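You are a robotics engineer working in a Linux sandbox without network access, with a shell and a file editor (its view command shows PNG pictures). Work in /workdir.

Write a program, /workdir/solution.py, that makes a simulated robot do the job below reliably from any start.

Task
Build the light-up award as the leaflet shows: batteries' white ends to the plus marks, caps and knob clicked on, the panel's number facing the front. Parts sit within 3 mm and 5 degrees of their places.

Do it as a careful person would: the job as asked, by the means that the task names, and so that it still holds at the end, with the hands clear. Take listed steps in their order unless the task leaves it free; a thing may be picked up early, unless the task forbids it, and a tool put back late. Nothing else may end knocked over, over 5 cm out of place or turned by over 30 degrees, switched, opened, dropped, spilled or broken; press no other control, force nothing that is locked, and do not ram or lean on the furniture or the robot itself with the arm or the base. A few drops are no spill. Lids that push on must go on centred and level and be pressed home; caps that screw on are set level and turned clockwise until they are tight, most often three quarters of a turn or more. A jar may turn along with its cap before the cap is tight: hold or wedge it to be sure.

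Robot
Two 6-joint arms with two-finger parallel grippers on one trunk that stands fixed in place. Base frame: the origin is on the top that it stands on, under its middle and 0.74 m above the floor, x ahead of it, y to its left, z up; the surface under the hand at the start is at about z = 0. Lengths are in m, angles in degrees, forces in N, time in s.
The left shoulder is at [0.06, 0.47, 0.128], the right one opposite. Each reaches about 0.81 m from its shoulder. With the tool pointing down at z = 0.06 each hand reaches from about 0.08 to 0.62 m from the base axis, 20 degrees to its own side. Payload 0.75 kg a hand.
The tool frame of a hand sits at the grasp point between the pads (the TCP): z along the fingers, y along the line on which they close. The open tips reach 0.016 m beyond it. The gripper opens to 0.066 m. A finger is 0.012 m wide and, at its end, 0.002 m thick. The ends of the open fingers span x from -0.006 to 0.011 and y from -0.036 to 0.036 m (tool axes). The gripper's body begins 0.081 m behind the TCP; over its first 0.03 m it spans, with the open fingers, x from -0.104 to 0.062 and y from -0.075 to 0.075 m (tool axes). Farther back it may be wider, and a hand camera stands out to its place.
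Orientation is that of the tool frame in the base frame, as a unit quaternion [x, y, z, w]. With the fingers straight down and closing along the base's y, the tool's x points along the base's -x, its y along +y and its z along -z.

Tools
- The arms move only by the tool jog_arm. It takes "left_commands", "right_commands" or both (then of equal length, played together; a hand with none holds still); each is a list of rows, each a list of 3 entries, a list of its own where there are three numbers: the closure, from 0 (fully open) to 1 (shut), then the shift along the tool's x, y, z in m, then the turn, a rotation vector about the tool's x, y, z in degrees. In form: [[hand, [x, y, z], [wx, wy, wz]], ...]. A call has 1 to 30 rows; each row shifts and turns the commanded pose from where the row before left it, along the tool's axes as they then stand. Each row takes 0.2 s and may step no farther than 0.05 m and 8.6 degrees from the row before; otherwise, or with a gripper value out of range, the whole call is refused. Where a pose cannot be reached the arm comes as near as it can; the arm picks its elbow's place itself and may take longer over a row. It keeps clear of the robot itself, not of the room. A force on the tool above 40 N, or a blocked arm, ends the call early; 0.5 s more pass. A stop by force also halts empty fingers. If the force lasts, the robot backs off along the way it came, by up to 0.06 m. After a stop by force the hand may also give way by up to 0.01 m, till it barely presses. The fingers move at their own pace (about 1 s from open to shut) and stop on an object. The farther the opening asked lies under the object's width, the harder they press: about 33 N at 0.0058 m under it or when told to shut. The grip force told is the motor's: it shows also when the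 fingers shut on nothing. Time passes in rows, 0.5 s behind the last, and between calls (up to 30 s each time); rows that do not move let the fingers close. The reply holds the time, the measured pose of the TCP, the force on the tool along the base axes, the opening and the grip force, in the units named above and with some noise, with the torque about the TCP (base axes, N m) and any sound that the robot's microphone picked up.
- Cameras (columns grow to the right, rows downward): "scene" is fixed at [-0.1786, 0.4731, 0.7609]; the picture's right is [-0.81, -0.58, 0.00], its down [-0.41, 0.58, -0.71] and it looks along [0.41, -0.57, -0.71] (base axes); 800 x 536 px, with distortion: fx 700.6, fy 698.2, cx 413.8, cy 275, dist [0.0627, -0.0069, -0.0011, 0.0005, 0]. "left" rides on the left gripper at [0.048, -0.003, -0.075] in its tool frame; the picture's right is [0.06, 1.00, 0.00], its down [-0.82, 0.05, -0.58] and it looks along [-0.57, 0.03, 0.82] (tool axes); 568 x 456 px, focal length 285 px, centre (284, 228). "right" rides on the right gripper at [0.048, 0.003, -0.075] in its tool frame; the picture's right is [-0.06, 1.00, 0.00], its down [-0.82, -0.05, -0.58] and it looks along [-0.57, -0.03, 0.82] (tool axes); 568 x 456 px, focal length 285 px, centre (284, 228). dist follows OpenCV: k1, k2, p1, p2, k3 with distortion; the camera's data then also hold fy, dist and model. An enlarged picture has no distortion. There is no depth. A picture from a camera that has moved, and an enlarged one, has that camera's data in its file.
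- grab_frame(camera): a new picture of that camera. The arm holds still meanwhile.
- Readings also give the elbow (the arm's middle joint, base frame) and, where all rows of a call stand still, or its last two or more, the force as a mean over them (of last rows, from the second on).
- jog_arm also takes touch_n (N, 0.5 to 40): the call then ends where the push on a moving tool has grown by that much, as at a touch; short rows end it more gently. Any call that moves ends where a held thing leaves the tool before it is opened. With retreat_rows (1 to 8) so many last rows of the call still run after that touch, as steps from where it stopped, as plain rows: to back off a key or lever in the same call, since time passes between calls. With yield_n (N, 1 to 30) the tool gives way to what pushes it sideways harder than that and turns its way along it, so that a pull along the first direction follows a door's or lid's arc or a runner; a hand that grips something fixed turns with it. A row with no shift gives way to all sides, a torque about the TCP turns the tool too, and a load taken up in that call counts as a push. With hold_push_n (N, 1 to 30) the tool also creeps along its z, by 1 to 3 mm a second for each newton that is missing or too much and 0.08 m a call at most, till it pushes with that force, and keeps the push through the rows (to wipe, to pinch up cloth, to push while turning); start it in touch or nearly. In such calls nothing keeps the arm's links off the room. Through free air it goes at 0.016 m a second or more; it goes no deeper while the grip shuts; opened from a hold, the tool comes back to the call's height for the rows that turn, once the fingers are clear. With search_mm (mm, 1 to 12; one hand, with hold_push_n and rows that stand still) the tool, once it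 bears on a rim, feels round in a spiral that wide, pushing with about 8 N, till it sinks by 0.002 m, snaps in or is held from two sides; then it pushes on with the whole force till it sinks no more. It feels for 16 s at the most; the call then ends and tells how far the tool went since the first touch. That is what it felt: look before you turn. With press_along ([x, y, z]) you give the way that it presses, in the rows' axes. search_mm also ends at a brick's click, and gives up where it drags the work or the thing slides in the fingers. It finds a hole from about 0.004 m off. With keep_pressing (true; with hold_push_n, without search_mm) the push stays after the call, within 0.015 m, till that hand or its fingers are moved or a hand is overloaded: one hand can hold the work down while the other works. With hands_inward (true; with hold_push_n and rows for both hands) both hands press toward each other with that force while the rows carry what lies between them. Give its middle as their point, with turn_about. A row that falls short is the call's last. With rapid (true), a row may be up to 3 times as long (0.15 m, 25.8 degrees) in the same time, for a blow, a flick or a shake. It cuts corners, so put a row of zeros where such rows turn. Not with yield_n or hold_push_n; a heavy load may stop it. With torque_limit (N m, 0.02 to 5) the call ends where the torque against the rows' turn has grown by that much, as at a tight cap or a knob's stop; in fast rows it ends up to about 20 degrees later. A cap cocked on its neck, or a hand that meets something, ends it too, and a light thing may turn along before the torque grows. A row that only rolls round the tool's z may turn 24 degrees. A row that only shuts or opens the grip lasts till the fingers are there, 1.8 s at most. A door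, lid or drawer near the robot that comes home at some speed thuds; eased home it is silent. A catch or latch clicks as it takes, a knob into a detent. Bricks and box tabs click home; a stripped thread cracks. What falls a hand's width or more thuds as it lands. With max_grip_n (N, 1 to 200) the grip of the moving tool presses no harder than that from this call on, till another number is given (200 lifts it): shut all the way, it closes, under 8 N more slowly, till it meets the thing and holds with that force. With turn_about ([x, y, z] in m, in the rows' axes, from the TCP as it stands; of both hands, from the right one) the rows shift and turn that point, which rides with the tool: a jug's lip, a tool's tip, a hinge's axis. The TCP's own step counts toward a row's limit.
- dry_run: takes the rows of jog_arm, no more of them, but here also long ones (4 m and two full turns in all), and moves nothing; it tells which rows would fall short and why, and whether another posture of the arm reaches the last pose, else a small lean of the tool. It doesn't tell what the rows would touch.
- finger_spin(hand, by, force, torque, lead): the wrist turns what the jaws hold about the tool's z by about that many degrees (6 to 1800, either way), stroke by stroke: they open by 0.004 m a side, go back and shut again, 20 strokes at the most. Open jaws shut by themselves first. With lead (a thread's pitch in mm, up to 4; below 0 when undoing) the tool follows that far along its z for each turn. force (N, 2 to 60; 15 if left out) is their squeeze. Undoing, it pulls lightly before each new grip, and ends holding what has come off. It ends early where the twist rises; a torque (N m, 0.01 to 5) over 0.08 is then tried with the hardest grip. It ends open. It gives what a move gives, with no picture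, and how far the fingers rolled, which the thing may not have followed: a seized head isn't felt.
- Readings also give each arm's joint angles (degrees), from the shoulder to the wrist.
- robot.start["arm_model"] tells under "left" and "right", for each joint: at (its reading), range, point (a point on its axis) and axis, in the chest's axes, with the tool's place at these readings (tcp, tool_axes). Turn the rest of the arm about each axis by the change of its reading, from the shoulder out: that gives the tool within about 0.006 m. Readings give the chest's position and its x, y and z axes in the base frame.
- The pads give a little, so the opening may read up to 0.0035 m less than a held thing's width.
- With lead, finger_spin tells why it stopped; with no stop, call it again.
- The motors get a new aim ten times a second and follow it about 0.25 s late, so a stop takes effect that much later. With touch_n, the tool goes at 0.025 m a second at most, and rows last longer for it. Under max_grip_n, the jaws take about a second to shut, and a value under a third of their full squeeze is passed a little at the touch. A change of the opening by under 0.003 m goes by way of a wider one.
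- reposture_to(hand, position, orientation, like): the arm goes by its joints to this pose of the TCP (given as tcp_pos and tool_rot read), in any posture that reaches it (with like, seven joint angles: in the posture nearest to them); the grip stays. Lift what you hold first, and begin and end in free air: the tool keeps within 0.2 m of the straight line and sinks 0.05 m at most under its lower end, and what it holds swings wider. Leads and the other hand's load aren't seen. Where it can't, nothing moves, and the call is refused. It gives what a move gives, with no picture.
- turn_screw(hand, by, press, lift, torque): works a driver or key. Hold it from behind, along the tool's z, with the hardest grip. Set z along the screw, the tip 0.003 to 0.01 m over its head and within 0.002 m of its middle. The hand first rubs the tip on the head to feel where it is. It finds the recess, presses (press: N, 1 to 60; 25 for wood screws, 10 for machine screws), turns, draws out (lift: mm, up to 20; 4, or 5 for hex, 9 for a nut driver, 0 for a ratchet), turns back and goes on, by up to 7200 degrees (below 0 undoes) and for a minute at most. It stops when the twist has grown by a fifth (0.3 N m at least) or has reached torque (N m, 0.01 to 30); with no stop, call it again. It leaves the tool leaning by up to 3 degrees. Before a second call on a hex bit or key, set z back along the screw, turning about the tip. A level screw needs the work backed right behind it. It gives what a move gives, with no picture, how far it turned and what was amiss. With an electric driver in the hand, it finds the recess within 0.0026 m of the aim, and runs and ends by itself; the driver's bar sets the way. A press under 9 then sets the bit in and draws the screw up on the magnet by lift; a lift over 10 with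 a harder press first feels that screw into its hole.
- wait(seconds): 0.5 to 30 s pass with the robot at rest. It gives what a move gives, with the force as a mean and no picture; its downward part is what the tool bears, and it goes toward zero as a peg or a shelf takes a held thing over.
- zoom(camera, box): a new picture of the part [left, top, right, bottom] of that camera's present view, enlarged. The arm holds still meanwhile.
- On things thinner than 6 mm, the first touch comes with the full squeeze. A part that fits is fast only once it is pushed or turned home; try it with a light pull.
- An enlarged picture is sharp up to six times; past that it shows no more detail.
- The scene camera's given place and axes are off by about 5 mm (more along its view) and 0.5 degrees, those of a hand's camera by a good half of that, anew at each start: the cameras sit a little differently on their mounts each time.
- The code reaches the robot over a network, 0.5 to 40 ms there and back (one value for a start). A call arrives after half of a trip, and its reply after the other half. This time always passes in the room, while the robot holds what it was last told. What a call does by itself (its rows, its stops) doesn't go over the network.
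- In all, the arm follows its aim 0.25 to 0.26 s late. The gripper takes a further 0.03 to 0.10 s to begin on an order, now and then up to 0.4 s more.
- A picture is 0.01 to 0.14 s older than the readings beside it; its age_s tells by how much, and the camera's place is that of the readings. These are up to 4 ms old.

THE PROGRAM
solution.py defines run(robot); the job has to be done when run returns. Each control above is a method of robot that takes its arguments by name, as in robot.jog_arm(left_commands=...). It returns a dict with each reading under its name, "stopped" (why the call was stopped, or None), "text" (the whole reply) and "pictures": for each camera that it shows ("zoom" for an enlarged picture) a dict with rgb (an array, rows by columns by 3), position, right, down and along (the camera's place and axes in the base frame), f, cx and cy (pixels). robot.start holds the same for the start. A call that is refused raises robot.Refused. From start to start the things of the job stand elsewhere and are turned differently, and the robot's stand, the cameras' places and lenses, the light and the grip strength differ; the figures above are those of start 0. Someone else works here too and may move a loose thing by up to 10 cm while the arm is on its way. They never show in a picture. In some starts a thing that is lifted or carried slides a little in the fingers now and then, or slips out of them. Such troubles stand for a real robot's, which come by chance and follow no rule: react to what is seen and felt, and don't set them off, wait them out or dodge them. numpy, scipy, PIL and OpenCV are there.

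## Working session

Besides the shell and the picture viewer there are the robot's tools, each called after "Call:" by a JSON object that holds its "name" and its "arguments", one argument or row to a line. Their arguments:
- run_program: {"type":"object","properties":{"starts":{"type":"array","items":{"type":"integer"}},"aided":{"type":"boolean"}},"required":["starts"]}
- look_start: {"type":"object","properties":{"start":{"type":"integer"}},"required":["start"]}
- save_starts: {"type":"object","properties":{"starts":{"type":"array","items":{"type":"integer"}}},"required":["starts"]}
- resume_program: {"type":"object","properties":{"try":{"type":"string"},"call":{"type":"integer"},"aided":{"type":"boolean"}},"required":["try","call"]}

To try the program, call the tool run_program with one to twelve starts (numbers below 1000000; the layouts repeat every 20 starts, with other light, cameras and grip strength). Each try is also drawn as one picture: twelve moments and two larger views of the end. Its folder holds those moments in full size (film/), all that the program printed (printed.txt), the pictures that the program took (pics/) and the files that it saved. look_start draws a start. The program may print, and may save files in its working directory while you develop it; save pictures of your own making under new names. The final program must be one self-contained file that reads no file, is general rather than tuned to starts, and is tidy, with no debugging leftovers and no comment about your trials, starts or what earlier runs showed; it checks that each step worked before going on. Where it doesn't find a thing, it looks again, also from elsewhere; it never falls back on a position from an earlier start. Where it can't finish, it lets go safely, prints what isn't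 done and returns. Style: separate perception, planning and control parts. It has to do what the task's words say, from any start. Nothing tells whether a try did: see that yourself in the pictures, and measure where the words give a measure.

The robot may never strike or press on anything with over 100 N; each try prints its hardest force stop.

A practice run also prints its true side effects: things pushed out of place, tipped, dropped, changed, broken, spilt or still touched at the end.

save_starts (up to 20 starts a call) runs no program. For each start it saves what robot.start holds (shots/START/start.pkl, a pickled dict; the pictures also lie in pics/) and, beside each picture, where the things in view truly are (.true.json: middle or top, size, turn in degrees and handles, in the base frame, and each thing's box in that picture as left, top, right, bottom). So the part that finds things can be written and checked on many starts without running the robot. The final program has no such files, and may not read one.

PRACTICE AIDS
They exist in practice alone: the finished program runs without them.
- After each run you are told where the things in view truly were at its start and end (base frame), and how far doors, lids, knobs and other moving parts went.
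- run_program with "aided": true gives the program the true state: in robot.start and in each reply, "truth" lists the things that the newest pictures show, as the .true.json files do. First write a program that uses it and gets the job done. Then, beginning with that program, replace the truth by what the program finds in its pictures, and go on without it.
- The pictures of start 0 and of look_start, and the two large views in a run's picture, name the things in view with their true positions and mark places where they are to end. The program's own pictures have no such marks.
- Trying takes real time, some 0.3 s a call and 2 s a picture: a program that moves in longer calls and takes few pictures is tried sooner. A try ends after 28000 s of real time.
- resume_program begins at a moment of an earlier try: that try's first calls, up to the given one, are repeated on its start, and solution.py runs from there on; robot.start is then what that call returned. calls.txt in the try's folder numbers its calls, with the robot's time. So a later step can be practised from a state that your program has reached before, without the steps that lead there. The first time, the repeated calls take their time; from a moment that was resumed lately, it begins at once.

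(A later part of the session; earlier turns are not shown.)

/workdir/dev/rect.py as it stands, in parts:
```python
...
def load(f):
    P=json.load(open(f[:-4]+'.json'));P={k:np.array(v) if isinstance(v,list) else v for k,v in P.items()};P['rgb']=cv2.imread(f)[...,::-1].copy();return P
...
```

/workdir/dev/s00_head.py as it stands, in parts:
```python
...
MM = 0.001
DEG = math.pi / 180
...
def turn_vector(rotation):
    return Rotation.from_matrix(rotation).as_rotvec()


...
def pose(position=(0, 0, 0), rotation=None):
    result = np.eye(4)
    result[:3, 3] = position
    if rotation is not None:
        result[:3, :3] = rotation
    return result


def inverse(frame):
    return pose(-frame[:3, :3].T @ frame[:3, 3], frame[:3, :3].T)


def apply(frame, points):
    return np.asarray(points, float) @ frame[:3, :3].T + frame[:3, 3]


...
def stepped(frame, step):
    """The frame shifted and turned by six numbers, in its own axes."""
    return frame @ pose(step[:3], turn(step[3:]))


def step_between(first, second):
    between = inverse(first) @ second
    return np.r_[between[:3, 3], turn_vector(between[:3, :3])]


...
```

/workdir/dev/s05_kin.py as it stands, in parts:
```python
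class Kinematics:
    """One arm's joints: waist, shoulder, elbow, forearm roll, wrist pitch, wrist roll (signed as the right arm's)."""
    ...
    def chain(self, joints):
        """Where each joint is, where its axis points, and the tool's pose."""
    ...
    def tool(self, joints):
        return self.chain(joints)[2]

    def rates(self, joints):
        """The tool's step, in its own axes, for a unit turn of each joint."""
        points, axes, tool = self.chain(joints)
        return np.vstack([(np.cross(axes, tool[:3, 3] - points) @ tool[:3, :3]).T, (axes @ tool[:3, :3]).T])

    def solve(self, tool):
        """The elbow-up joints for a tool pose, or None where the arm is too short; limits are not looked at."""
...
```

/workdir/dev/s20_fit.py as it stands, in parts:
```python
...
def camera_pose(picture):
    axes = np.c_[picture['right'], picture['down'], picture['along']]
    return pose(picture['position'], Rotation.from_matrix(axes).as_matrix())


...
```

```bash
cd /workdir/dev; cat > t5.py <<'E'
from bm import *
from scipy.optimize import least_squares
out=pickle.load(open('fits2.pkl','rb'));start=pickle.load(open('../shots/0/start.pkl','rb'))
def grav(K,q):
    P,A,T=K.chain(q);tau=np.zeros(6)
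    for m,c,n in((.8,(P[1]+P[2])/2,2),(.8,(P[2]+P[3])/2,4),(.25,P[3],4),(.7,apply(T,[-.012,0,-.11]),6)):
        tau[:n]+=(np.cross(c-P[:n],[0,0,-9.81*m])*A[:n]).sum(1)
    return tau
for st in out:
  res,LH,RH=out[st]
  for h in('right','left'):
    K=Kinematics(h,start);E=[e for e in res if e['h']==h and 'cam' in e];E=E[:27]+E[27::4];hist=LH if h=='left' else RH
    M=np.mean([inverse(K.tool(e['q']))@e['camread'] for e in E],0);M[:3,:3]=Rotation.from_matrix(M[:3,:3]).as_matrix()
    for e in E:
        e['tau']=grav(K,e['q']);e['qq']=K.solve(e['camread']@inverse(M));e['L']=np.linalg.cholesky(np.linalg.inv(np.linalg.inv(e['info'])+np.diag(np.r_[[.0003]*3,[.05*DEG]*3]**2)))
        b=np.zeros(6)
        for (c0,q0,c1,q1,n) in hist[:e['nh']]: b=np.clip(b-(q1-q0)/(0.5*DEG),-1,1)
        e['b']=b
    B=pose([.257,0,.015])
    for name,sg in(('offs',[0,0,0,0]),('+sag',[1,0,0,0]),('+sag+back',[1,1,0,0]),('+gsign',[1,1,1,0]),('+scale',[1,0,0,1])):
        def pred(x,e): return stepped(K.tool(e['qq']+x[:6]*DEG+sg[0]*x[12:18]*DEG*e['tau']+sg[1]*x[18:24]*DEG*e['b']+sg[2]*x[24:30]*DEG*np.tanh(e['tau']/.05)+sg[3]*x[30:36]*DEG*e['qq']),x[6:12]*np.r_[[MM]*3,[DEG]*3])@M
        def err(x,e): return step_between(inverse(e['camread'])@e['place'],inverse(pred(x,e))@B)
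        f=lambda x:np.concatenate([e['L'].T@err(x,e) for e in E]+[x/np.r_[[2]*6,[3]*3,[.3]*3,[1]*24]])
        r=least_squares(f,np.zeros(36));x=r.x;R=np.array([err(x,e) for e in E])
        if name=='offs': print(st,h,'M',M[:3,3]*1e3,turn_vector(M[:3,:3]).round(4).tolist())
        print('  ',name.ljust(9),'cost %.0f'%r.cost,R[:,:3].std(0)*1e3,R[:,3:].std(0)/DEG,'off',x[:6],'mnt',x[6:12],*([x[12+6*i:18+6*i] for i in range(4) if sg[i]]) )
E
python3 t5.py
```

```text
0 right M [ 47.65   2.76 -74.48] [-0.4682, -0.4974, 1.5753]
   offs      cost 120 [0.33 0.29 0.31] [0.14 0.22 0.05] off [-0.95  0.46 -0.46  1.3   1.68 -0.1 ] mnt [ 2.97  0.03 -1.86  0.17 -0.13 -0.  ]
   +sag      cost 106 [0.28 0.28 0.3 ] [0.14 0.2  0.05] off [-0.92  0.61 -0.26  1.34  1.72 -0.07] mnt [ 2.89 -0.29 -2.55  0.09 -0.18 -0.  ] [-0.   -0.   -0.07 -0.44  0.44  0.15]
   +sag+back cost 103 [0.27 0.28 0.29] [0.14 0.2  0.05] off [-0.93  0.63 -0.34  1.34  1.72 -0.08] mnt [ 2.93 -0.29 -2.6   0.09 -0.19 -0.  ] [-0.   -0.   -0.05 -0.42  0.41  0.1 ] [ 0.01 -0.    0.    0.01  0.   -0.02]
   +gsign    cost 102 [0.26 0.29 0.29] [0.14 0.2  0.05] off [-0.93  0.5  -0.27  1.34  1.72 -0.08] mnt [ 2.95 -0.28 -2.59  0.09 -0.18 -0.  ] [-0.   -0.   -0.06 -0.24  0.45 -0.05] [ 0.01 -0.    0.    0.01  0.   -0.02] [-0.    0.13 -0.07 -0.03 -0.01  0.02]
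   +scale    cost 94 [0.25 0.27 0.27] [0.15 0.2  0.05] off [-1.16 -0.58  0.81  1.34  1.74 -0.17] mnt [ 2.92 -0.23 -1.86  0.1  -0.22 -0.  ] [ 0.    0.2  -0.41 -0.15  0.84 -0.1 ] [ 0.2  -0.92  0.12  0.21  0.06  0.08]
0 left M [ 47.85  -3.74 -75.09] [-0.4895, -0.4606, 1.4593]
   offs      cost 474 [0.63 0.5  0.81] [0.26 0.34 0.09] off [-0.23  0.21 -0.39  3.22  1.46  2.14] mnt [-2.33 -2.43  2.18 -0.12  0.34  0.05]
   +sag      cost 275 [0.4  0.45 0.27] [0.27 0.31 0.08] off [-0.26  1.49 -0.52  3.26  1.68  2.12] mnt [-2.06 -1.81  1.33  0.09  0.35  0.05] [ 0.   -0.12 -0.07 -0.68  0.42  3.42]
   +sag+back cost 256 [0.37 0.41 0.25] [0.26 0.31 0.09] off [-0.24  1.53 -0.67  3.26  1.69  2.12] mnt [-1.96 -1.71  0.91  0.11  0.34  0.05] [-0.   -0.11 -0.04 -0.73  0.17  3.86] [ 0.03 -0.   -0.01  0.01  0.02  0.03]
   +gsign    cost 243 [0.35 0.42 0.25] [0.28 0.31 0.08] off [-0.26  1.25 -0.43  3.27  1.72  2.11] mnt [-2.03 -1.65  1.05  0.12  0.38  0.05] [ 0.   -0.12 -0.08 -0.58  0.29  0.08] [ 0.03 -0.   -0.01  0.02  0.02  0.04] [-0.    0.31 -0.11 -0.04 -0.01  0.36]
   +scale    cost 223 [0.3  0.36 0.28] [0.25 0.3  0.1 ] off [-0.94  1.31 -0.63  3.29  1.63  2.06] mnt [-1.85 -1.51 -0.43  0.17  0.31  0.05] [-0.   -0.05 -0.06 -0.52 -0.15  4.12] [-0.6  -0.3   0.05  0.01  0.   -0.05]
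2 right M [ 47.58   2.79 -74.55] [-0.4691, -0.499, 1.5729]
   offs      cost 94 [0.2  0.21 0.31] [0.2  0.26 0.05] off [-0.66 -0.1   0.29  1.2   0.26 -3.38] mnt [ 4.7  -4.18 -2.25  0.02 -0.01 -0.08]
   +sag      cost 93 [0.19 0.21 0.31] [0.2  0.25 0.05] off [-0.65 -0.16  0.37  1.2   0.25 -3.37] mnt [ 4.68 -4.22 -2.49  0.01 -0.01 -0.08] [-0.    0.01 -0.02 -0.11  0.03  0.81]
   +sag+back cost 90 [0.19 0.2  0.3 ] [0.2  0.25 0.05] off [-0.65 -0.19  0.44  1.21  0.26 -3.38] mnt [ 4.72 -4.22 -2.46  0.   -0.02 -0.08] [ 0.    0.02 -0.04 -0.14  0.04  0.75] [ 0.01  0.   -0.01  0.02 -0.   -0.01]
   +gsign    cost 89 [0.18 0.2  0.31] [0.2  0.25 0.05] off [-0.65 -0.15  0.4   1.21  0.27 -3.38] mnt [ 4.72 -4.22 -2.47 -0.   -0.   -0.08] [ 0.    0.02 -0.06 -0.01  0.07  0.  ] [ 0.01  0.   -0.01  0.01 -0.   -0.01] [ 0.   -0.04  0.1  -0.02 -0.01  0.1 ]
   +scale    cost 89 [0.19 0.21 0.29] [0.2  0.25 0.05] off [-0.74 -0.6   0.56  1.22  0.15 -3.43] mnt [ 4.72 -4.22 -2.2   0.01 -0.03 -0.08] [ 0.    0.08 -0.12 -0.15  0.23  0.58] [ 0.07 -0.21  0.14 -0.01  0.1   0.05]
2 left M [ 47.15  -3.56 -75.06] [-0.4906, -0.4622, 1.4573]
   offs      cost 194 [0.36 0.44 0.64] [0.15 0.18 0.06] off [-0.65 -0.26  0.11  0.1  -1.46  0.68] mnt [-0.79  6.26 -0.7   0.46 -0.22  0.02]
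   +sag      cost 142 [0.28 0.36 0.45] [0.19 0.15 0.07] off [-0.64 -0.75 -0.4   0.09 -1.58  0.69] mnt [-0.86  6.04 -0.84  0.39 -0.2   0.02] [-0.    0.05  0.18  0.07 -0.7  -0.42]
   +sag+back cost 135 [0.26 0.34 0.44] [0.19 0.15 0.07] off [-0.64 -0.79 -0.31  0.08 -1.57  0.69] mnt [-0.92  5.98 -0.55  0.38 -0.2   0.02] [-0.    0.05  0.15  0.12 -0.47 -0.45] [-0.02 -0.01 -0.01 -0.01 -0.03  0.01]
   +gsign    cost 134 [0.26 0.33 0.44] [0.19 0.15 0.07] off [-0.64 -0.63 -0.3   0.07 -1.58  0.69] mnt [-0.96  6.   -0.61  0.38 -0.21  0.02] [ 0.    0.05  0.17  0.13 -0.65  0.08] [-0.02 -0.01 -0.02 -0.01 -0.03  0.  ] [ 0.   -0.16 -0.08 -0.01  0.03 -0.06]
   +scale    cost 123 [0.24 0.28 0.44] [0.17 0.15 0.07] off [-0.26 -1.15  0.27  0.04 -1.28  0.68] mnt [-0.86  5.95  0.26  0.34 -0.16  0.02] [-0.    0.11  0.04 -0.77 -0.47 -0.35] [ 0.32 -0.42 -0.13 -0.48 -0.17 -0.02]
7 right M [ 47.63   2.76 -74.64] [-0.4681, -0.4985, 1.5747]
   offs      cost 100 [0.19 0.17 0.31] [0.18 0.2  0.07] off [ 0.28  0.38 -0.84 -1.11  1.11  2.73] mnt [ 4.44 -0.49 -3.06  0.29  0.34  0.06]
   +sag      cost 94 [0.18 0.17 0.29] [0.17 0.2  0.06] off [ 0.29  0.69 -1.3  -1.11  1.17  2.74] mnt [ 4.42 -0.7  -3.39  0.23  0.33  0.06] [-0.   -0.03  0.09 -0.16 -0.02  0.73]
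   +sag+back cost 91 [0.17 0.18 0.28] [0.17 0.2  0.06] off [ 0.28  0.68 -1.19 -1.1   1.2   2.74] mnt [ 4.39 -0.71 -3.27  0.23  0.31  0.06] [-0.   -0.03  0.05 -0.11  0.06  0.66] [-0.01 -0.01 -0.02 -0.01 -0.    0.  ]
   +gsign    cost 90 [0.17 0.18 0.28] [0.18 0.2  0.06] off [ 0.28  0.56 -0.91 -1.11  1.2   2.74] mnt [ 4.42 -0.71 -3.31  0.23  0.33  0.06] [-0.   -0.03  0.04 -0.24  0.15 -0.03] [-0.   -0.01 -0.02 -0.01 -0.    0.  ] [ 0.    0.14 -0.23  0.02 -0.02  0.09]
   +scale    cost 82 [0.15 0.16 0.28] [0.16 0.2  0.05] off [ 0.65  0.23 -1.18 -1.09  1.09  2.69] mnt [ 4.63 -0.92 -4.27  0.18  0.32  0.06] [-0.    0.07  0.02 -0.29 -0.22  0.37] [-0.33 -0.34  0.12 -0.19  0.04  0.03]
7 left M [ 47.74  -3.69 -75.13] [-0.4892, -0.4622, 1.459]
   offs      cost 113 [0.28 0.17 0.39] [0.14 0.21 0.04] off [ 0.41 -0.16  0.63 -1.15 -0.82  0.46] mnt [-1.36  1.13 -0.53  0.07 -0.31  0.01]
   +sag      cost 89 [0.24 0.13 0.19] [0.16 0.2  0.05] off [ 0.42 -0.54  1.46 -1.16 -0.92  0.46] mnt [-1.39  0.99 -0.61  0.02 -0.29  0.01] [-0.    0.04 -0.17 -0.   -0.12 -0.43]
   +sag+back cost 83 [0.2  0.13 0.19] [0.15 0.2  0.06] off [ 0.41 -0.61  1.53 -1.15 -0.92  0.46] mnt [-1.44  0.92 -0.29 -0.   -0.29  0.01] [ 0.    0.04 -0.19  0.07  0.04 -0.7 ] [-0.02  0.01  0.   -0.02 -0.01 -0.02]
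   +gsign    cost 82 [0.19 0.14 0.18] [0.15 0.2  0.06] off [ 0.41 -0.49  1.18 -1.16 -0.93  0.46] mnt [-1.46  0.92 -0.32 -0.   -0.3   0.01] [ 0.    0.04 -0.17  0.03 -0.09 -0.11] [-0.02  0.01 -0.   -0.02 -0.01 -0.02] [-0.   -0.12  0.3   0.01  0.02 -0.06]
   +scale    cost 75 [0.15 0.14 0.19] [0.15 0.2  0.06] off [ 0.77 -0.64  1.64 -1.18 -0.78  0.52] mnt [-1.37  0.88  0.28 -0.02 -0.27  0.01] [-0.    0.04 -0.21 -0.48  0.05 -0.69] [ 0.3  -0.04 -0.03 -0.23 -0.06  0.05]
```

```bash
cd /workdir/dev; cat > t6.py <<'E'
from bm import *
out=pickle.load(open('fits2.pkl','rb'));start=pickle.load(open('../shots/0/start.pkl','rb'))
def grav(K,q):
    P,A,T=K.chain(q);tau=np.zeros(6)
    for m,c,n in((.8,(P[1]+P[2])/2,2),(.8,(P[2]+P[3])/2,4),(.25,P[3],4),(.7,apply(T,[-.012,0,-.11]),6)):
        tau[:n]+=(np.cross(c-P[:n],[0,0,-9.81*m])*A[:n]).sum(1)
    return tau
for st in out:
  res,LH,RH=out[st]
  for h,H in(('right',RH),('left',LH)):
    K=Kinematics(h,start);s=''
    for j in range(6):
        for sg in(1,-1):
            d=np.array([((q1-c1)[j]/DEG,grav(K,q1)[j]) for c0,q0,c1,q1,n in H if sg*(q1-q0)[j]>.5*DEG and sg*(c1-c0)[j]>.5*DEG])
            s+=' %s%d %.2f(%.2f)'%('+-'[sg<0],j,d[:,0].mean(),d[:,0].std())
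    print(st,h,s)
res,LH,RH=out[2];K=Kinematics('right',start)
for j in(1,2,4):
  for sg in(1,-1):
    d=np.array([(grav(K,q1)[j],(q1-c1)[j]/DEG,(c1-c0)[j]/DEG/n) for c0,q0,c1,q1,n in RH if sg*(q1-q0)[j]>.5*DEG and sg*(c1-c0)[j]>.5*DEG])
    print(j,sg);print(d[d[:,0].argsort()].T.round(1))
E
python3 t6.py
```

```text
0 right  +0 -0.15(0.09) -0 0.06(0.27) +1 -0.73(0.20) -1 1.34(0.28) +2 -0.17(0.31) -2 0.69(0.38) +3 -0.27(0.15) -3 -0.02(0.13) +4 -0.41(0.24) -4 0.07(0.31) +5 -0.33(0.18) -5 0.06(0.28)
0 left  +0 -0.30(0.21) -0 -0.09(0.07) +1 -0.28(0.37) -1 1.64(0.41) +2 -0.30(0.28) -2 0.07(0.57) +3 0.44(0.23) -3 0.67(0.14) +4 0.06(0.31) -4 0.27(0.20) +5 -0.32(0.18) -5 -0.16(0.22)
2 right  +0 -0.09(0.09) -0 0.10(0.25) +1 -0.51(0.20) -1 1.30(0.36) +2 -0.24(0.37) -2 0.32(0.42) +3 -0.35(0.18) -3 -0.14(0.15) +4 -0.15(0.40) -4 0.13(0.30) +5 -0.21(0.18) -5 0.16(0.24)
2 left  +0 -0.36(0.22) -0 -0.05(0.08) +1 -0.31(0.31) -1 1.63(0.46) +2 -0.44(0.47) -2 0.19(0.59) +3 0.39(0.20) -3 0.67(0.12) +4 0.09(0.42) -4 0.31(0.30) +5 -0.33(0.23) -5 -0.08(0.25)
7 right  +0 -0.16(0.10) -0 0.01(0.34) +1 -0.73(0.19) -1 1.25(0.25) +2 -0.16(0.31) -2 0.62(0.32) +3 -0.19(0.17) -3 0.08(0.20) +4 -0.38(0.30) -4 -0.03(0.23) +5 -0.26(0.17) -5 0.03(0.33)
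7 left  +0 -0.25(0.20) -0 -0.09(0.07) +1 -0.16(0.34) -1 1.68(0.51) +2 -0.50(0.42) -2 -0.04(0.47) +3 0.35(0.18) -3 0.56(0.13) +4 0.10(0.33) -4 0.40(0.26) +5 -0.33(0.25) -5 -0.13(0.20)
1 1
[[ 6.7  7.4  7.5  7.7  8.   8.   8.   8.1  8.1  8.2  8.2  8.2  8.4  8.5  8.5  8.6  8.7  8.8  8.9]
 [-0.5 -0.4 -0.9 -0.4 -0.5 -0.5 -0.7 -0.7 -0.6 -0.5 -0.5 -0.5  0.  -0.8 -0.6 -0.4 -0.3 -0.4 -0.6]
 [ 3.   2.2  3.1  1.8  0.8  2.4  5.1  0.9  2.2  2.7  0.9  0.6  0.8  0.4  1.4  4.4  0.5  0.2  0.6]]
1 -1
[[ 3.6  3.6  6.4  6.4  6.7  6.9  6.9  7.1  7.5  7.5  7.8  8.   8.   8.   8.1  8.4]
 [ 0.6  0.9  1.2  0.8  1.1  0.9  1.2  1.3  1.5  1.7  1.6  1.7  1.4  1.7  1.6  1.8]
 [-3.  -3.9 -4.1 -2.8 -1.1 -4.8 -2.8 -3.6 -0.1 -0.5 -1.6 -0.1 -0.9 -0.6 -0.6 -1.3]]
2 1
[[ 3.9  3.9  4.   4.   4.   4.   4.   4.   4.   4.   4.   4.   4.   4.   4.   4.1  4.1  4.2]
 [-0.2 -0.4 -0.  -0.  -0.7 -0.4 -0.3  0.6 -0.7 -0.8 -0.7 -0.  -0.2 -0.3  0.5 -0.3 -0.1 -0.1]
 [ 2.1  7.6  0.9  0.5  3.2  0.7  0.7  2.   2.   1.6  1.1  6.   4.3  0.4  3.2  1.2  8.7  3.9]]
2 -1
[[ 3.7  3.8  3.8  3.9  3.9  3.9  3.9  3.9  3.9  3.9  4.   4.   4.   4.   4.   4.   4.   4.   4. ]
 [ 0.6  0.1  0.1  0.3  0.1  0.9  0.4  0.3  0.8  0.1 -0.9  0.2  0.6  1.   0.5  0.3 -0.1  0.6  0.2]
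 [-0.8 -6.  -0.5 -1.4 -5.3 -0.5 -6.5 -0.4 -8.  -0.4 -3.2 -3.2 -0.5 -0.5 -0.5 -4.  -0.6 -4.9 -5.3]]
4 1
[[-0.1 -0.1 -0.1 -0.  -0.  -0.  -0.   0.   0.   0.   0.   0.   0.   0.1  0.1  0.1  0.1]
 [-0.3  0.2  0.1 -0.1 -0.4  0.  -0.3 -0.3 -0.7 -1.1 -0.3 -0.2 -0.2 -0.1  0.2  0.   0.9]
 [ 2.1  3.4  0.9  1.   6.2  3.4  0.5  0.7  0.7  1.7  3.6  0.2  6.4  4.9  0.5  5.4  1.3]]
4 -1
[[-0.  -0.  -0.  -0.   0.   0.   0.   0.   0.   0.   0.   0.1  0.1  0.1  0.1  0.1  0.2  0.2  0.2  0.2]
 [ 0.3  0.2 -0.2 -0.2  0.2  0.2 -0.2  0.5  0.2  0.5 -0.   0.7  0.5  0.2  0.  -0.7 -0.1  0.1 -0.   0.3]
 [-1.7 -0.9 -0.2 -0.1 -0.5 -4.5 -0.5 -0.6 -0.5 -3.3 -0.4 -1.7 -2.  -0.5 -0.1 -0.2 -7.6 -2.1 -4.8 -8.2]]
```

```bash
cd /workdir/dev; cat > t7.py <<'E'
from bm import *
out=pickle.load(open('fits2.pkl','rb'));start=pickle.load(open('../shots/0/start.pkl','rb'))
for st in (0,7):
  res,LH,RH=out[st]
  for h in('right','left'):
    K=Kinematics(h,start);T=[];O=[]
    for e in res:
        if e['h']!=h: continue
        r=e['read'];R=K.tool(e['q'])[:3,:3];w=np.r_[R.T@r[h+'_mean force'],R.T@r[h+'_ft_torque']]
        T.append(K.rates(e['q']).T@w);O.append(e['q']-e['qc'])
    T=np.array(T);O=np.array(O)
    s=''
    for j in range(6):
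        a=np.polyfit(O[:,j],T[:,j],1);s+=' k=%.0f b=%.2f c=%.2f|'%(a[0],a[1],np.corrcoef(O[:,j],T[:,j])[0,1])
    print(st,h,s)
    if st==0 and h=='right': print(np.c_[O/DEG,T][:40])
E
python3 t7.py
```

```text
0 right  k=56 b=0.02 c=0.41| k=-12 b=0.14 c=-0.20| k=197 b=-0.36 c=0.72| k=14 b=0.02 c=0.32| k=-120 b=-0.03 c=-0.42| k=2 b=-0.00 c=0.33|
[[-0.15 -0.67 -0.39 -0.09  0.14 -0.31 -0.06 -1.19 -1.16  0.01 -0.18 -0.05]
 [-0.    1.1  -0.24 -0.43  0.28 -0.14 -0.1  -0.14 -2.53 -0.04 -1.55 -0.05]
 [ 0.1  -0.82  0.79  0.   -0.47  0.06  0.06  1.09  2.98 -0.03  2.02 -0.01]
 [-0.12 -0.67  0.79 -0.19 -0.3  -0.08 -0.42  1.44  3.16  0.23  2.49 -0.04]
 [ 0.2   1.53 -0.53 -0.3   0.21 -0.23  0.02 -0.59 -2.84 -0.07 -2.2  -0.01]
 [ 0.14  1.02  0.15 -0.32  0.01  0.08 -0.18 -0.11 -2.61  0.19 -1.85 -0.  ]
 [-0.   -0.79  0.76 -0.11 -0.41 -0.12 -0.21  1.04  2.86 -0.04  1.84 -0.04]
 [-0.12  1.14 -0.05  0.07  0.16 -0.75 -0.81 -0.01 -2.52  0.26 -1.7  -0.04]
 [-0.   -0.92  0.98 -0.13 -0.44  0.15 -0.05  0.9   2.8   0.06  1.93  0.03]
 [ 0.12 -0.49  0.22 -0.08 -0.03 -0.26  1.12  1.03  2.81 -0.29  2.05 -0.01]
 [-0.29 -1.02  1.16  0.09 -0.68 -0.42 -0.08  0.51  1.74  0.04  1.63  0.  ]
 [-0.08  1.12 -0.08 -0.29  0.06  0.49  0.31  0.04 -2.24 -0.12 -1.44  0.04]
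 [ 0.15 -0.95  0.9  -0.45 -0.32  0.05 -0.01  0.94  2.73 -0.04  1.75  0.03]
 [-0.2  -0.88  1.11 -0.03 -0.82 -0.32 -0.54  1.54  3.17  0.    2.33 -0.03]
 [ 0.25 -0.41  0.12 -0.43  0.28  0.19  0.13  1.78  3.48 -0.01  2.95 -0.  ]
 [ 0.03 -1.01  1.54 -0.41 -0.66 -0.61  1.2   1.44  2.87 -0.23  2.55  0.03]
 [-0.14  1.5  -0.36 -0.1   0.17  0.18 -0.06 -0.89 -3.32  0.04 -2.63 -0.02]
 [-0.06 -0.69  0.63 -0.08 -0.1   0.02 -0.95  1.35  3.17  0.1   2.57 -0.02]
 [ 0.24  0.03  0.02 -0.22 -0.18  0.1   0.1  -0.97 -1.34 -0.01 -0.83  0.01]
 [-0.21 -0.84  0.87  0.11 -0.54  0.31 -0.54  1.47  3.23  0.23  2.29  0.02]
 [ 0.08  1.58 -0.34 -0.17  0.12 -0.3   0.16 -0.66 -3.14  0.01 -2.51  0.  ]
 [-0.13  1.81 -0.86 -0.17  0.58  0.34  0.37 -0.42 -2.98 -0.24 -2.16  0.02]
 [ 0.2   1.27  0.67 -0.47 -0.46 -0.53  0.14  1.74  0.99  0.02 -0.22  0.  ]
 [ 0.18  1.56 -0.49  0.08  0.42  0.1   0.28 -0.38 -3.01  0.1  -2.03  0.08]
 [-0.06 -0.25 -0.01 -0.19 -0.1  -0.18 -0.07  1.31  3.03 -0.11  2.23 -0.03]
 [-0.13  1.54 -0.48  0.02  0.41  0.18  0.13 -0.14 -2.66 -0.11 -1.81  0.04]
 [ 0.3  -0.69  0.54 -0.27 -0.3  -0.31  0.07  1.21  3.12 -0.07  1.99 -0.02]
 [-0.21 -0.34  0.   -0.17  0.08 -0.13 -0.18  1.32  3.27 -0.08  2.09  0.01]
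 [-0.12 -0.3  -0.02 -0.19 -0.06  0.02 -0.05 -0.62 -0.24 -0.02  0.26 -0.02]
 [ 0.16 -0.33  0.06 -0.12 -0.15 -0.01  0.23 -0.09  0.51  0.02  0.41 -0.02]
 [ 0.2  -0.29  0.31 -0.09 -0.31 -0.01  0.15 -1.2  -1.87  0.07 -0.88  0.03]
 [ 0.23 -0.29  0.33 -0.1  -0.3  -0.    0.28  0.35  0.97  0.12  0.63  0.  ]
 [ 0.13 -0.3   0.33 -0.11 -0.29 -0.05  0.11  0.24  0.87  0.03  0.58  0.02]
 [-0.31 -0.27  0.27 -0.1  -0.27 -0.04 -0.37  0.09  0.32 -0.18  0.21 -0.  ]
 [-0.22 -0.28  0.27 -0.1  -0.27 -0.05 -0.11  0.26  0.85 -0.05  0.55 -0.01]
 [-0.12 -0.91  0.27 -0.11 -0.3  -0.01 -0.17 -0.52  0.22 -0.01  0.5  -0.02]
 [-0.08 -0.82  0.26 -0.07 -0.26  0.   -0.01 -0.13  0.97  0.03  0.92 -0.04]
 [-0.11  0.35  0.27 -0.18  0.   -0.05 -0.18  0.57  0.6  -0.06  0.15 -0.04]
 [-0.1   1.53  0.25 -0.11  0.01 -0.05 -0.04  0.07 -1.89 -0.07 -1.69 -0.01]
 [-0.12  1.67  0.2  -0.09  0.02 -0.01 -0.1   1.22  0.01 -0.14 -0.75  0.  ]]
0 left  k=41 b=0.17 c=0.34| k=0 b=0.11 c=0.01| k=64 b=0.32 c=0.23| k=8 b=-0.10 c=0.31| k=34 b=0.24 c=0.11| k=3 b=0.01 c=0.31|
7 right  k=36 b=0.04 c=0.27| k=-16 b=0.18 c=-0.22| k=246 b=-0.35 c=0.71| k=3 b=0.00 c=0.09| k=-28 b=0.27 c=-0.08| k=3 b=0.00 c=0.36|
7 left  k=37 b=0.15 c=0.22| k=-3 b=0.17 c=-0.05| k=133 b=0.76 c=0.41| k=5 b=-0.05 c=0.14| k=7 b=0.39 c=0.02| k=4 b=0.02 c=0.41|
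```

```bash
cd /workdir/dev; python3 - <<'E'
from bm import *
for s in range(20):
    d=pickle.load(open(f'../shots/{s}/start.pkl','rb'));o=''
    for h in('left','right'):
        P=d['pictures'][h];T=pose(d[h+'_tcp_pos'],Rotation.from_quat(d[h+'_tool_rot']).as_matrix());M=inverse(T)@camera_pose(P)
        o+=' %s %s f%s %s %s w%.4f'%((M[:3,3]*1e3).round(1),M[:3,2].round(2),P['f'],P['rgb'].shape[:2],'dist' in P,d[h+'_width'])
    P=d['pictures']['scene'];print(s,o,P['position'],P['f'],P['rgb'].shape[:2])
E
```

```text
0  [ 48.3  -3.8 -75. ] [-0.57  0.04  0.82] f285.0 (456, 568) False w0.0661 [ 48.    2.7 -74.6] [-0.57 -0.03  0.82] f285.0 (456, 568) False w0.0661 [-0.18  0.47  0.76] 700.6 (536, 800)
1  [ 46.8  -2.3 -75.2] [-0.57  0.03  0.82] f285.0 (456, 568) False w0.0660 [ 47.2   2.7 -74.9] [-0.57 -0.04  0.82] f285.0 (456, 568) False w0.0660 [ 0.07 -0.06  1.12] 646.9 (536, 800)
2  [ 47.2  -3.8 -75.1] [-0.57  0.03  0.82] f285.0 (456, 568) False w0.0660 [ 47.4   2.9 -74.5] [-0.57 -0.03  0.82] f285.0 (456, 568) False w0.0660 [ 0.02 -0.17  1.09] 574.6 (536, 800)
3  [ 46.7  -3.6 -75.3] [-0.57  0.04  0.82] f285.0 (456, 568) False w0.0660 [ 47.5   2.8 -74.6] [-0.57 -0.03  0.82] f285.0 (456, 568) False w0.0660 [-0.1   0.01  1.06] 709.8 (536, 800)
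4  [ 47.5  -1.8 -75.2] [-0.57  0.03  0.82] f285.0 (456, 568) False w0.0659 [ 47.6   2.9 -75. ] [-0.57 -0.04  0.82] f285.0 (456, 568) False w0.0659 [-0.11 -0.07  1.05] 685.1 (536, 800)
5  [ 48.5  -2.2 -74.9] [-0.57  0.03  0.82] f285.0 (456, 568) False w0.0659 [ 47.8   2.8 -74.8] [-0.57 -0.03  0.82] f285.0 (456, 568) False w0.0659 [ 0.02 -0.06  1.1 ] 666.0 (536, 800)
6  [ 47.4  -3.9 -75.1] [-0.57  0.03  0.82] f285.0 (456, 568) False w0.0661 [ 47.6   2.9 -74.8] [-0.57 -0.03  0.82] f285.0 (456, 568) False w0.0661 [0.06 0.43 0.9 ] 711.4 (536, 800)
7  [ 47.8  -3.9 -74.9] [-0.57  0.03  0.82] f285.0 (456, 568) False w0.0660 [ 47.9   2.7 -74.6] [-0.57 -0.03  0.82] f285.0 (456, 568) False w0.0660 [-0.01  0.01  1.  ] 665.4 (536, 800)
8  [ 48.6  -3.8 -75. ] [-0.57  0.04  0.82] f285.0 (456, 568) False w0.0659 [ 47.8   2.6 -74.7] [-0.57 -0.03  0.82] f285.0 (456, 568) False w0.0659 [-0.11 -0.05  1.03] 615.1 (536, 800)
9  [ 48.1  -3.6 -74.9] [-0.57  0.03  0.82] f285.0 (456, 568) False w0.0660 [ 47.6   2.8 -74.6] [-0.57 -0.03  0.82] f285.0 (456, 568) False w0.0660 [-0.28  0.74  0.44] 725.5 (536, 800)
10  [ 48.8  -3.2 -75.1] [-0.58  0.03  0.82] f285.0 (456, 568) False w0.0659 [ 47.6   3.  -74.4] [-0.57 -0.04  0.82] f285.0 (456, 568) False w0.0659 [ 0.1  -0.8   0.67] 579.7 (536, 800)
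11  [ 47.3  -2.2 -75.1] [-0.57  0.03  0.82] f285.0 (456, 568) False w0.0660 [ 47.4   2.9 -74.7] [-0.57 -0.03  0.82] f285.0 (456, 568) False w0.0660 [ 0.13 -0.19  1.08] 533.6 (536, 800)
12  [ 48.5  -2.8 -74.9] [-0.57  0.03  0.82] f285.0 (456, 568) False w0.0661 [ 47.7   2.7 -74.4] [-0.57 -0.03  0.82] f285.0 (456, 568) False w0.0661 [-0.29 -0.52  0.81] 725.5 (536, 800)
13  [ 47.1  -2.1 -75.4] [-0.57  0.04  0.82] f285.0 (456, 568) False w0.0660 [ 47.3   3.  -74.5] [-0.57 -0.03  0.82] f285.0 (456, 568) False w0.0660 [-0.02 -0.22  1.09] 576.9 (536, 800)
14  [ 46.6  -3.7 -75.1] [-0.57  0.04  0.82] f285.0 (456, 568) False w0.0660 [ 47.3   2.8 -74.4] [-0.57 -0.04  0.82] f285.0 (456, 568) False w0.0660 [0.13 0.74 0.36] 725.5 (536, 800)
15  [ 48.4  -2.  -75.2] [-0.57  0.03  0.82] f285.0 (456, 568) False w0.0660 [ 47.7   2.9 -74.4] [-0.57 -0.04  0.82] f285.0 (456, 568) False w0.0660 [-0.21 -0.44  0.79] 641.2 (536, 800)
16  [ 46.8  -2.6 -75.5] [-0.58  0.03  0.82] f285.0 (456, 568) False w0.0659 [ 47.7   2.6 -74.7] [-0.57 -0.03  0.82] f285.0 (456, 568) False w0.0659 [0.09 0.06 1.07] 725.5 (536, 800)
17  [ 47.2  -1.9 -74.9] [-0.57  0.03  0.82] f285.0 (456, 568) False w0.0660 [ 47.4   2.9 -74.5] [-0.57 -0.04  0.82] f285.0 (456, 568) False w0.0660 [-0.38  0.61  0.46] 725.5 (536, 800)
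18  [ 46.7  -2.  -75.1] [-0.58  0.03  0.82] f285.0 (456, 568) False w0.0660 [ 47.4   3.2 -74.6] [-0.57 -0.03  0.82] f285.0 (456, 568) False w0.0660 [-0.3   0.47  0.39] 724.3 (536, 800)
19  [ 48.6  -3.4 -74.9] [-0.58  0.04  0.82] f285.0 (456, 568) False w0.0659 [ 47.5   2.7 -74.6] [-0.57 -0.03  0.82] f285.0 (456, 568) False w0.0659 [-0.26 -0.7   1.17] 725.5 (536, 800)
```

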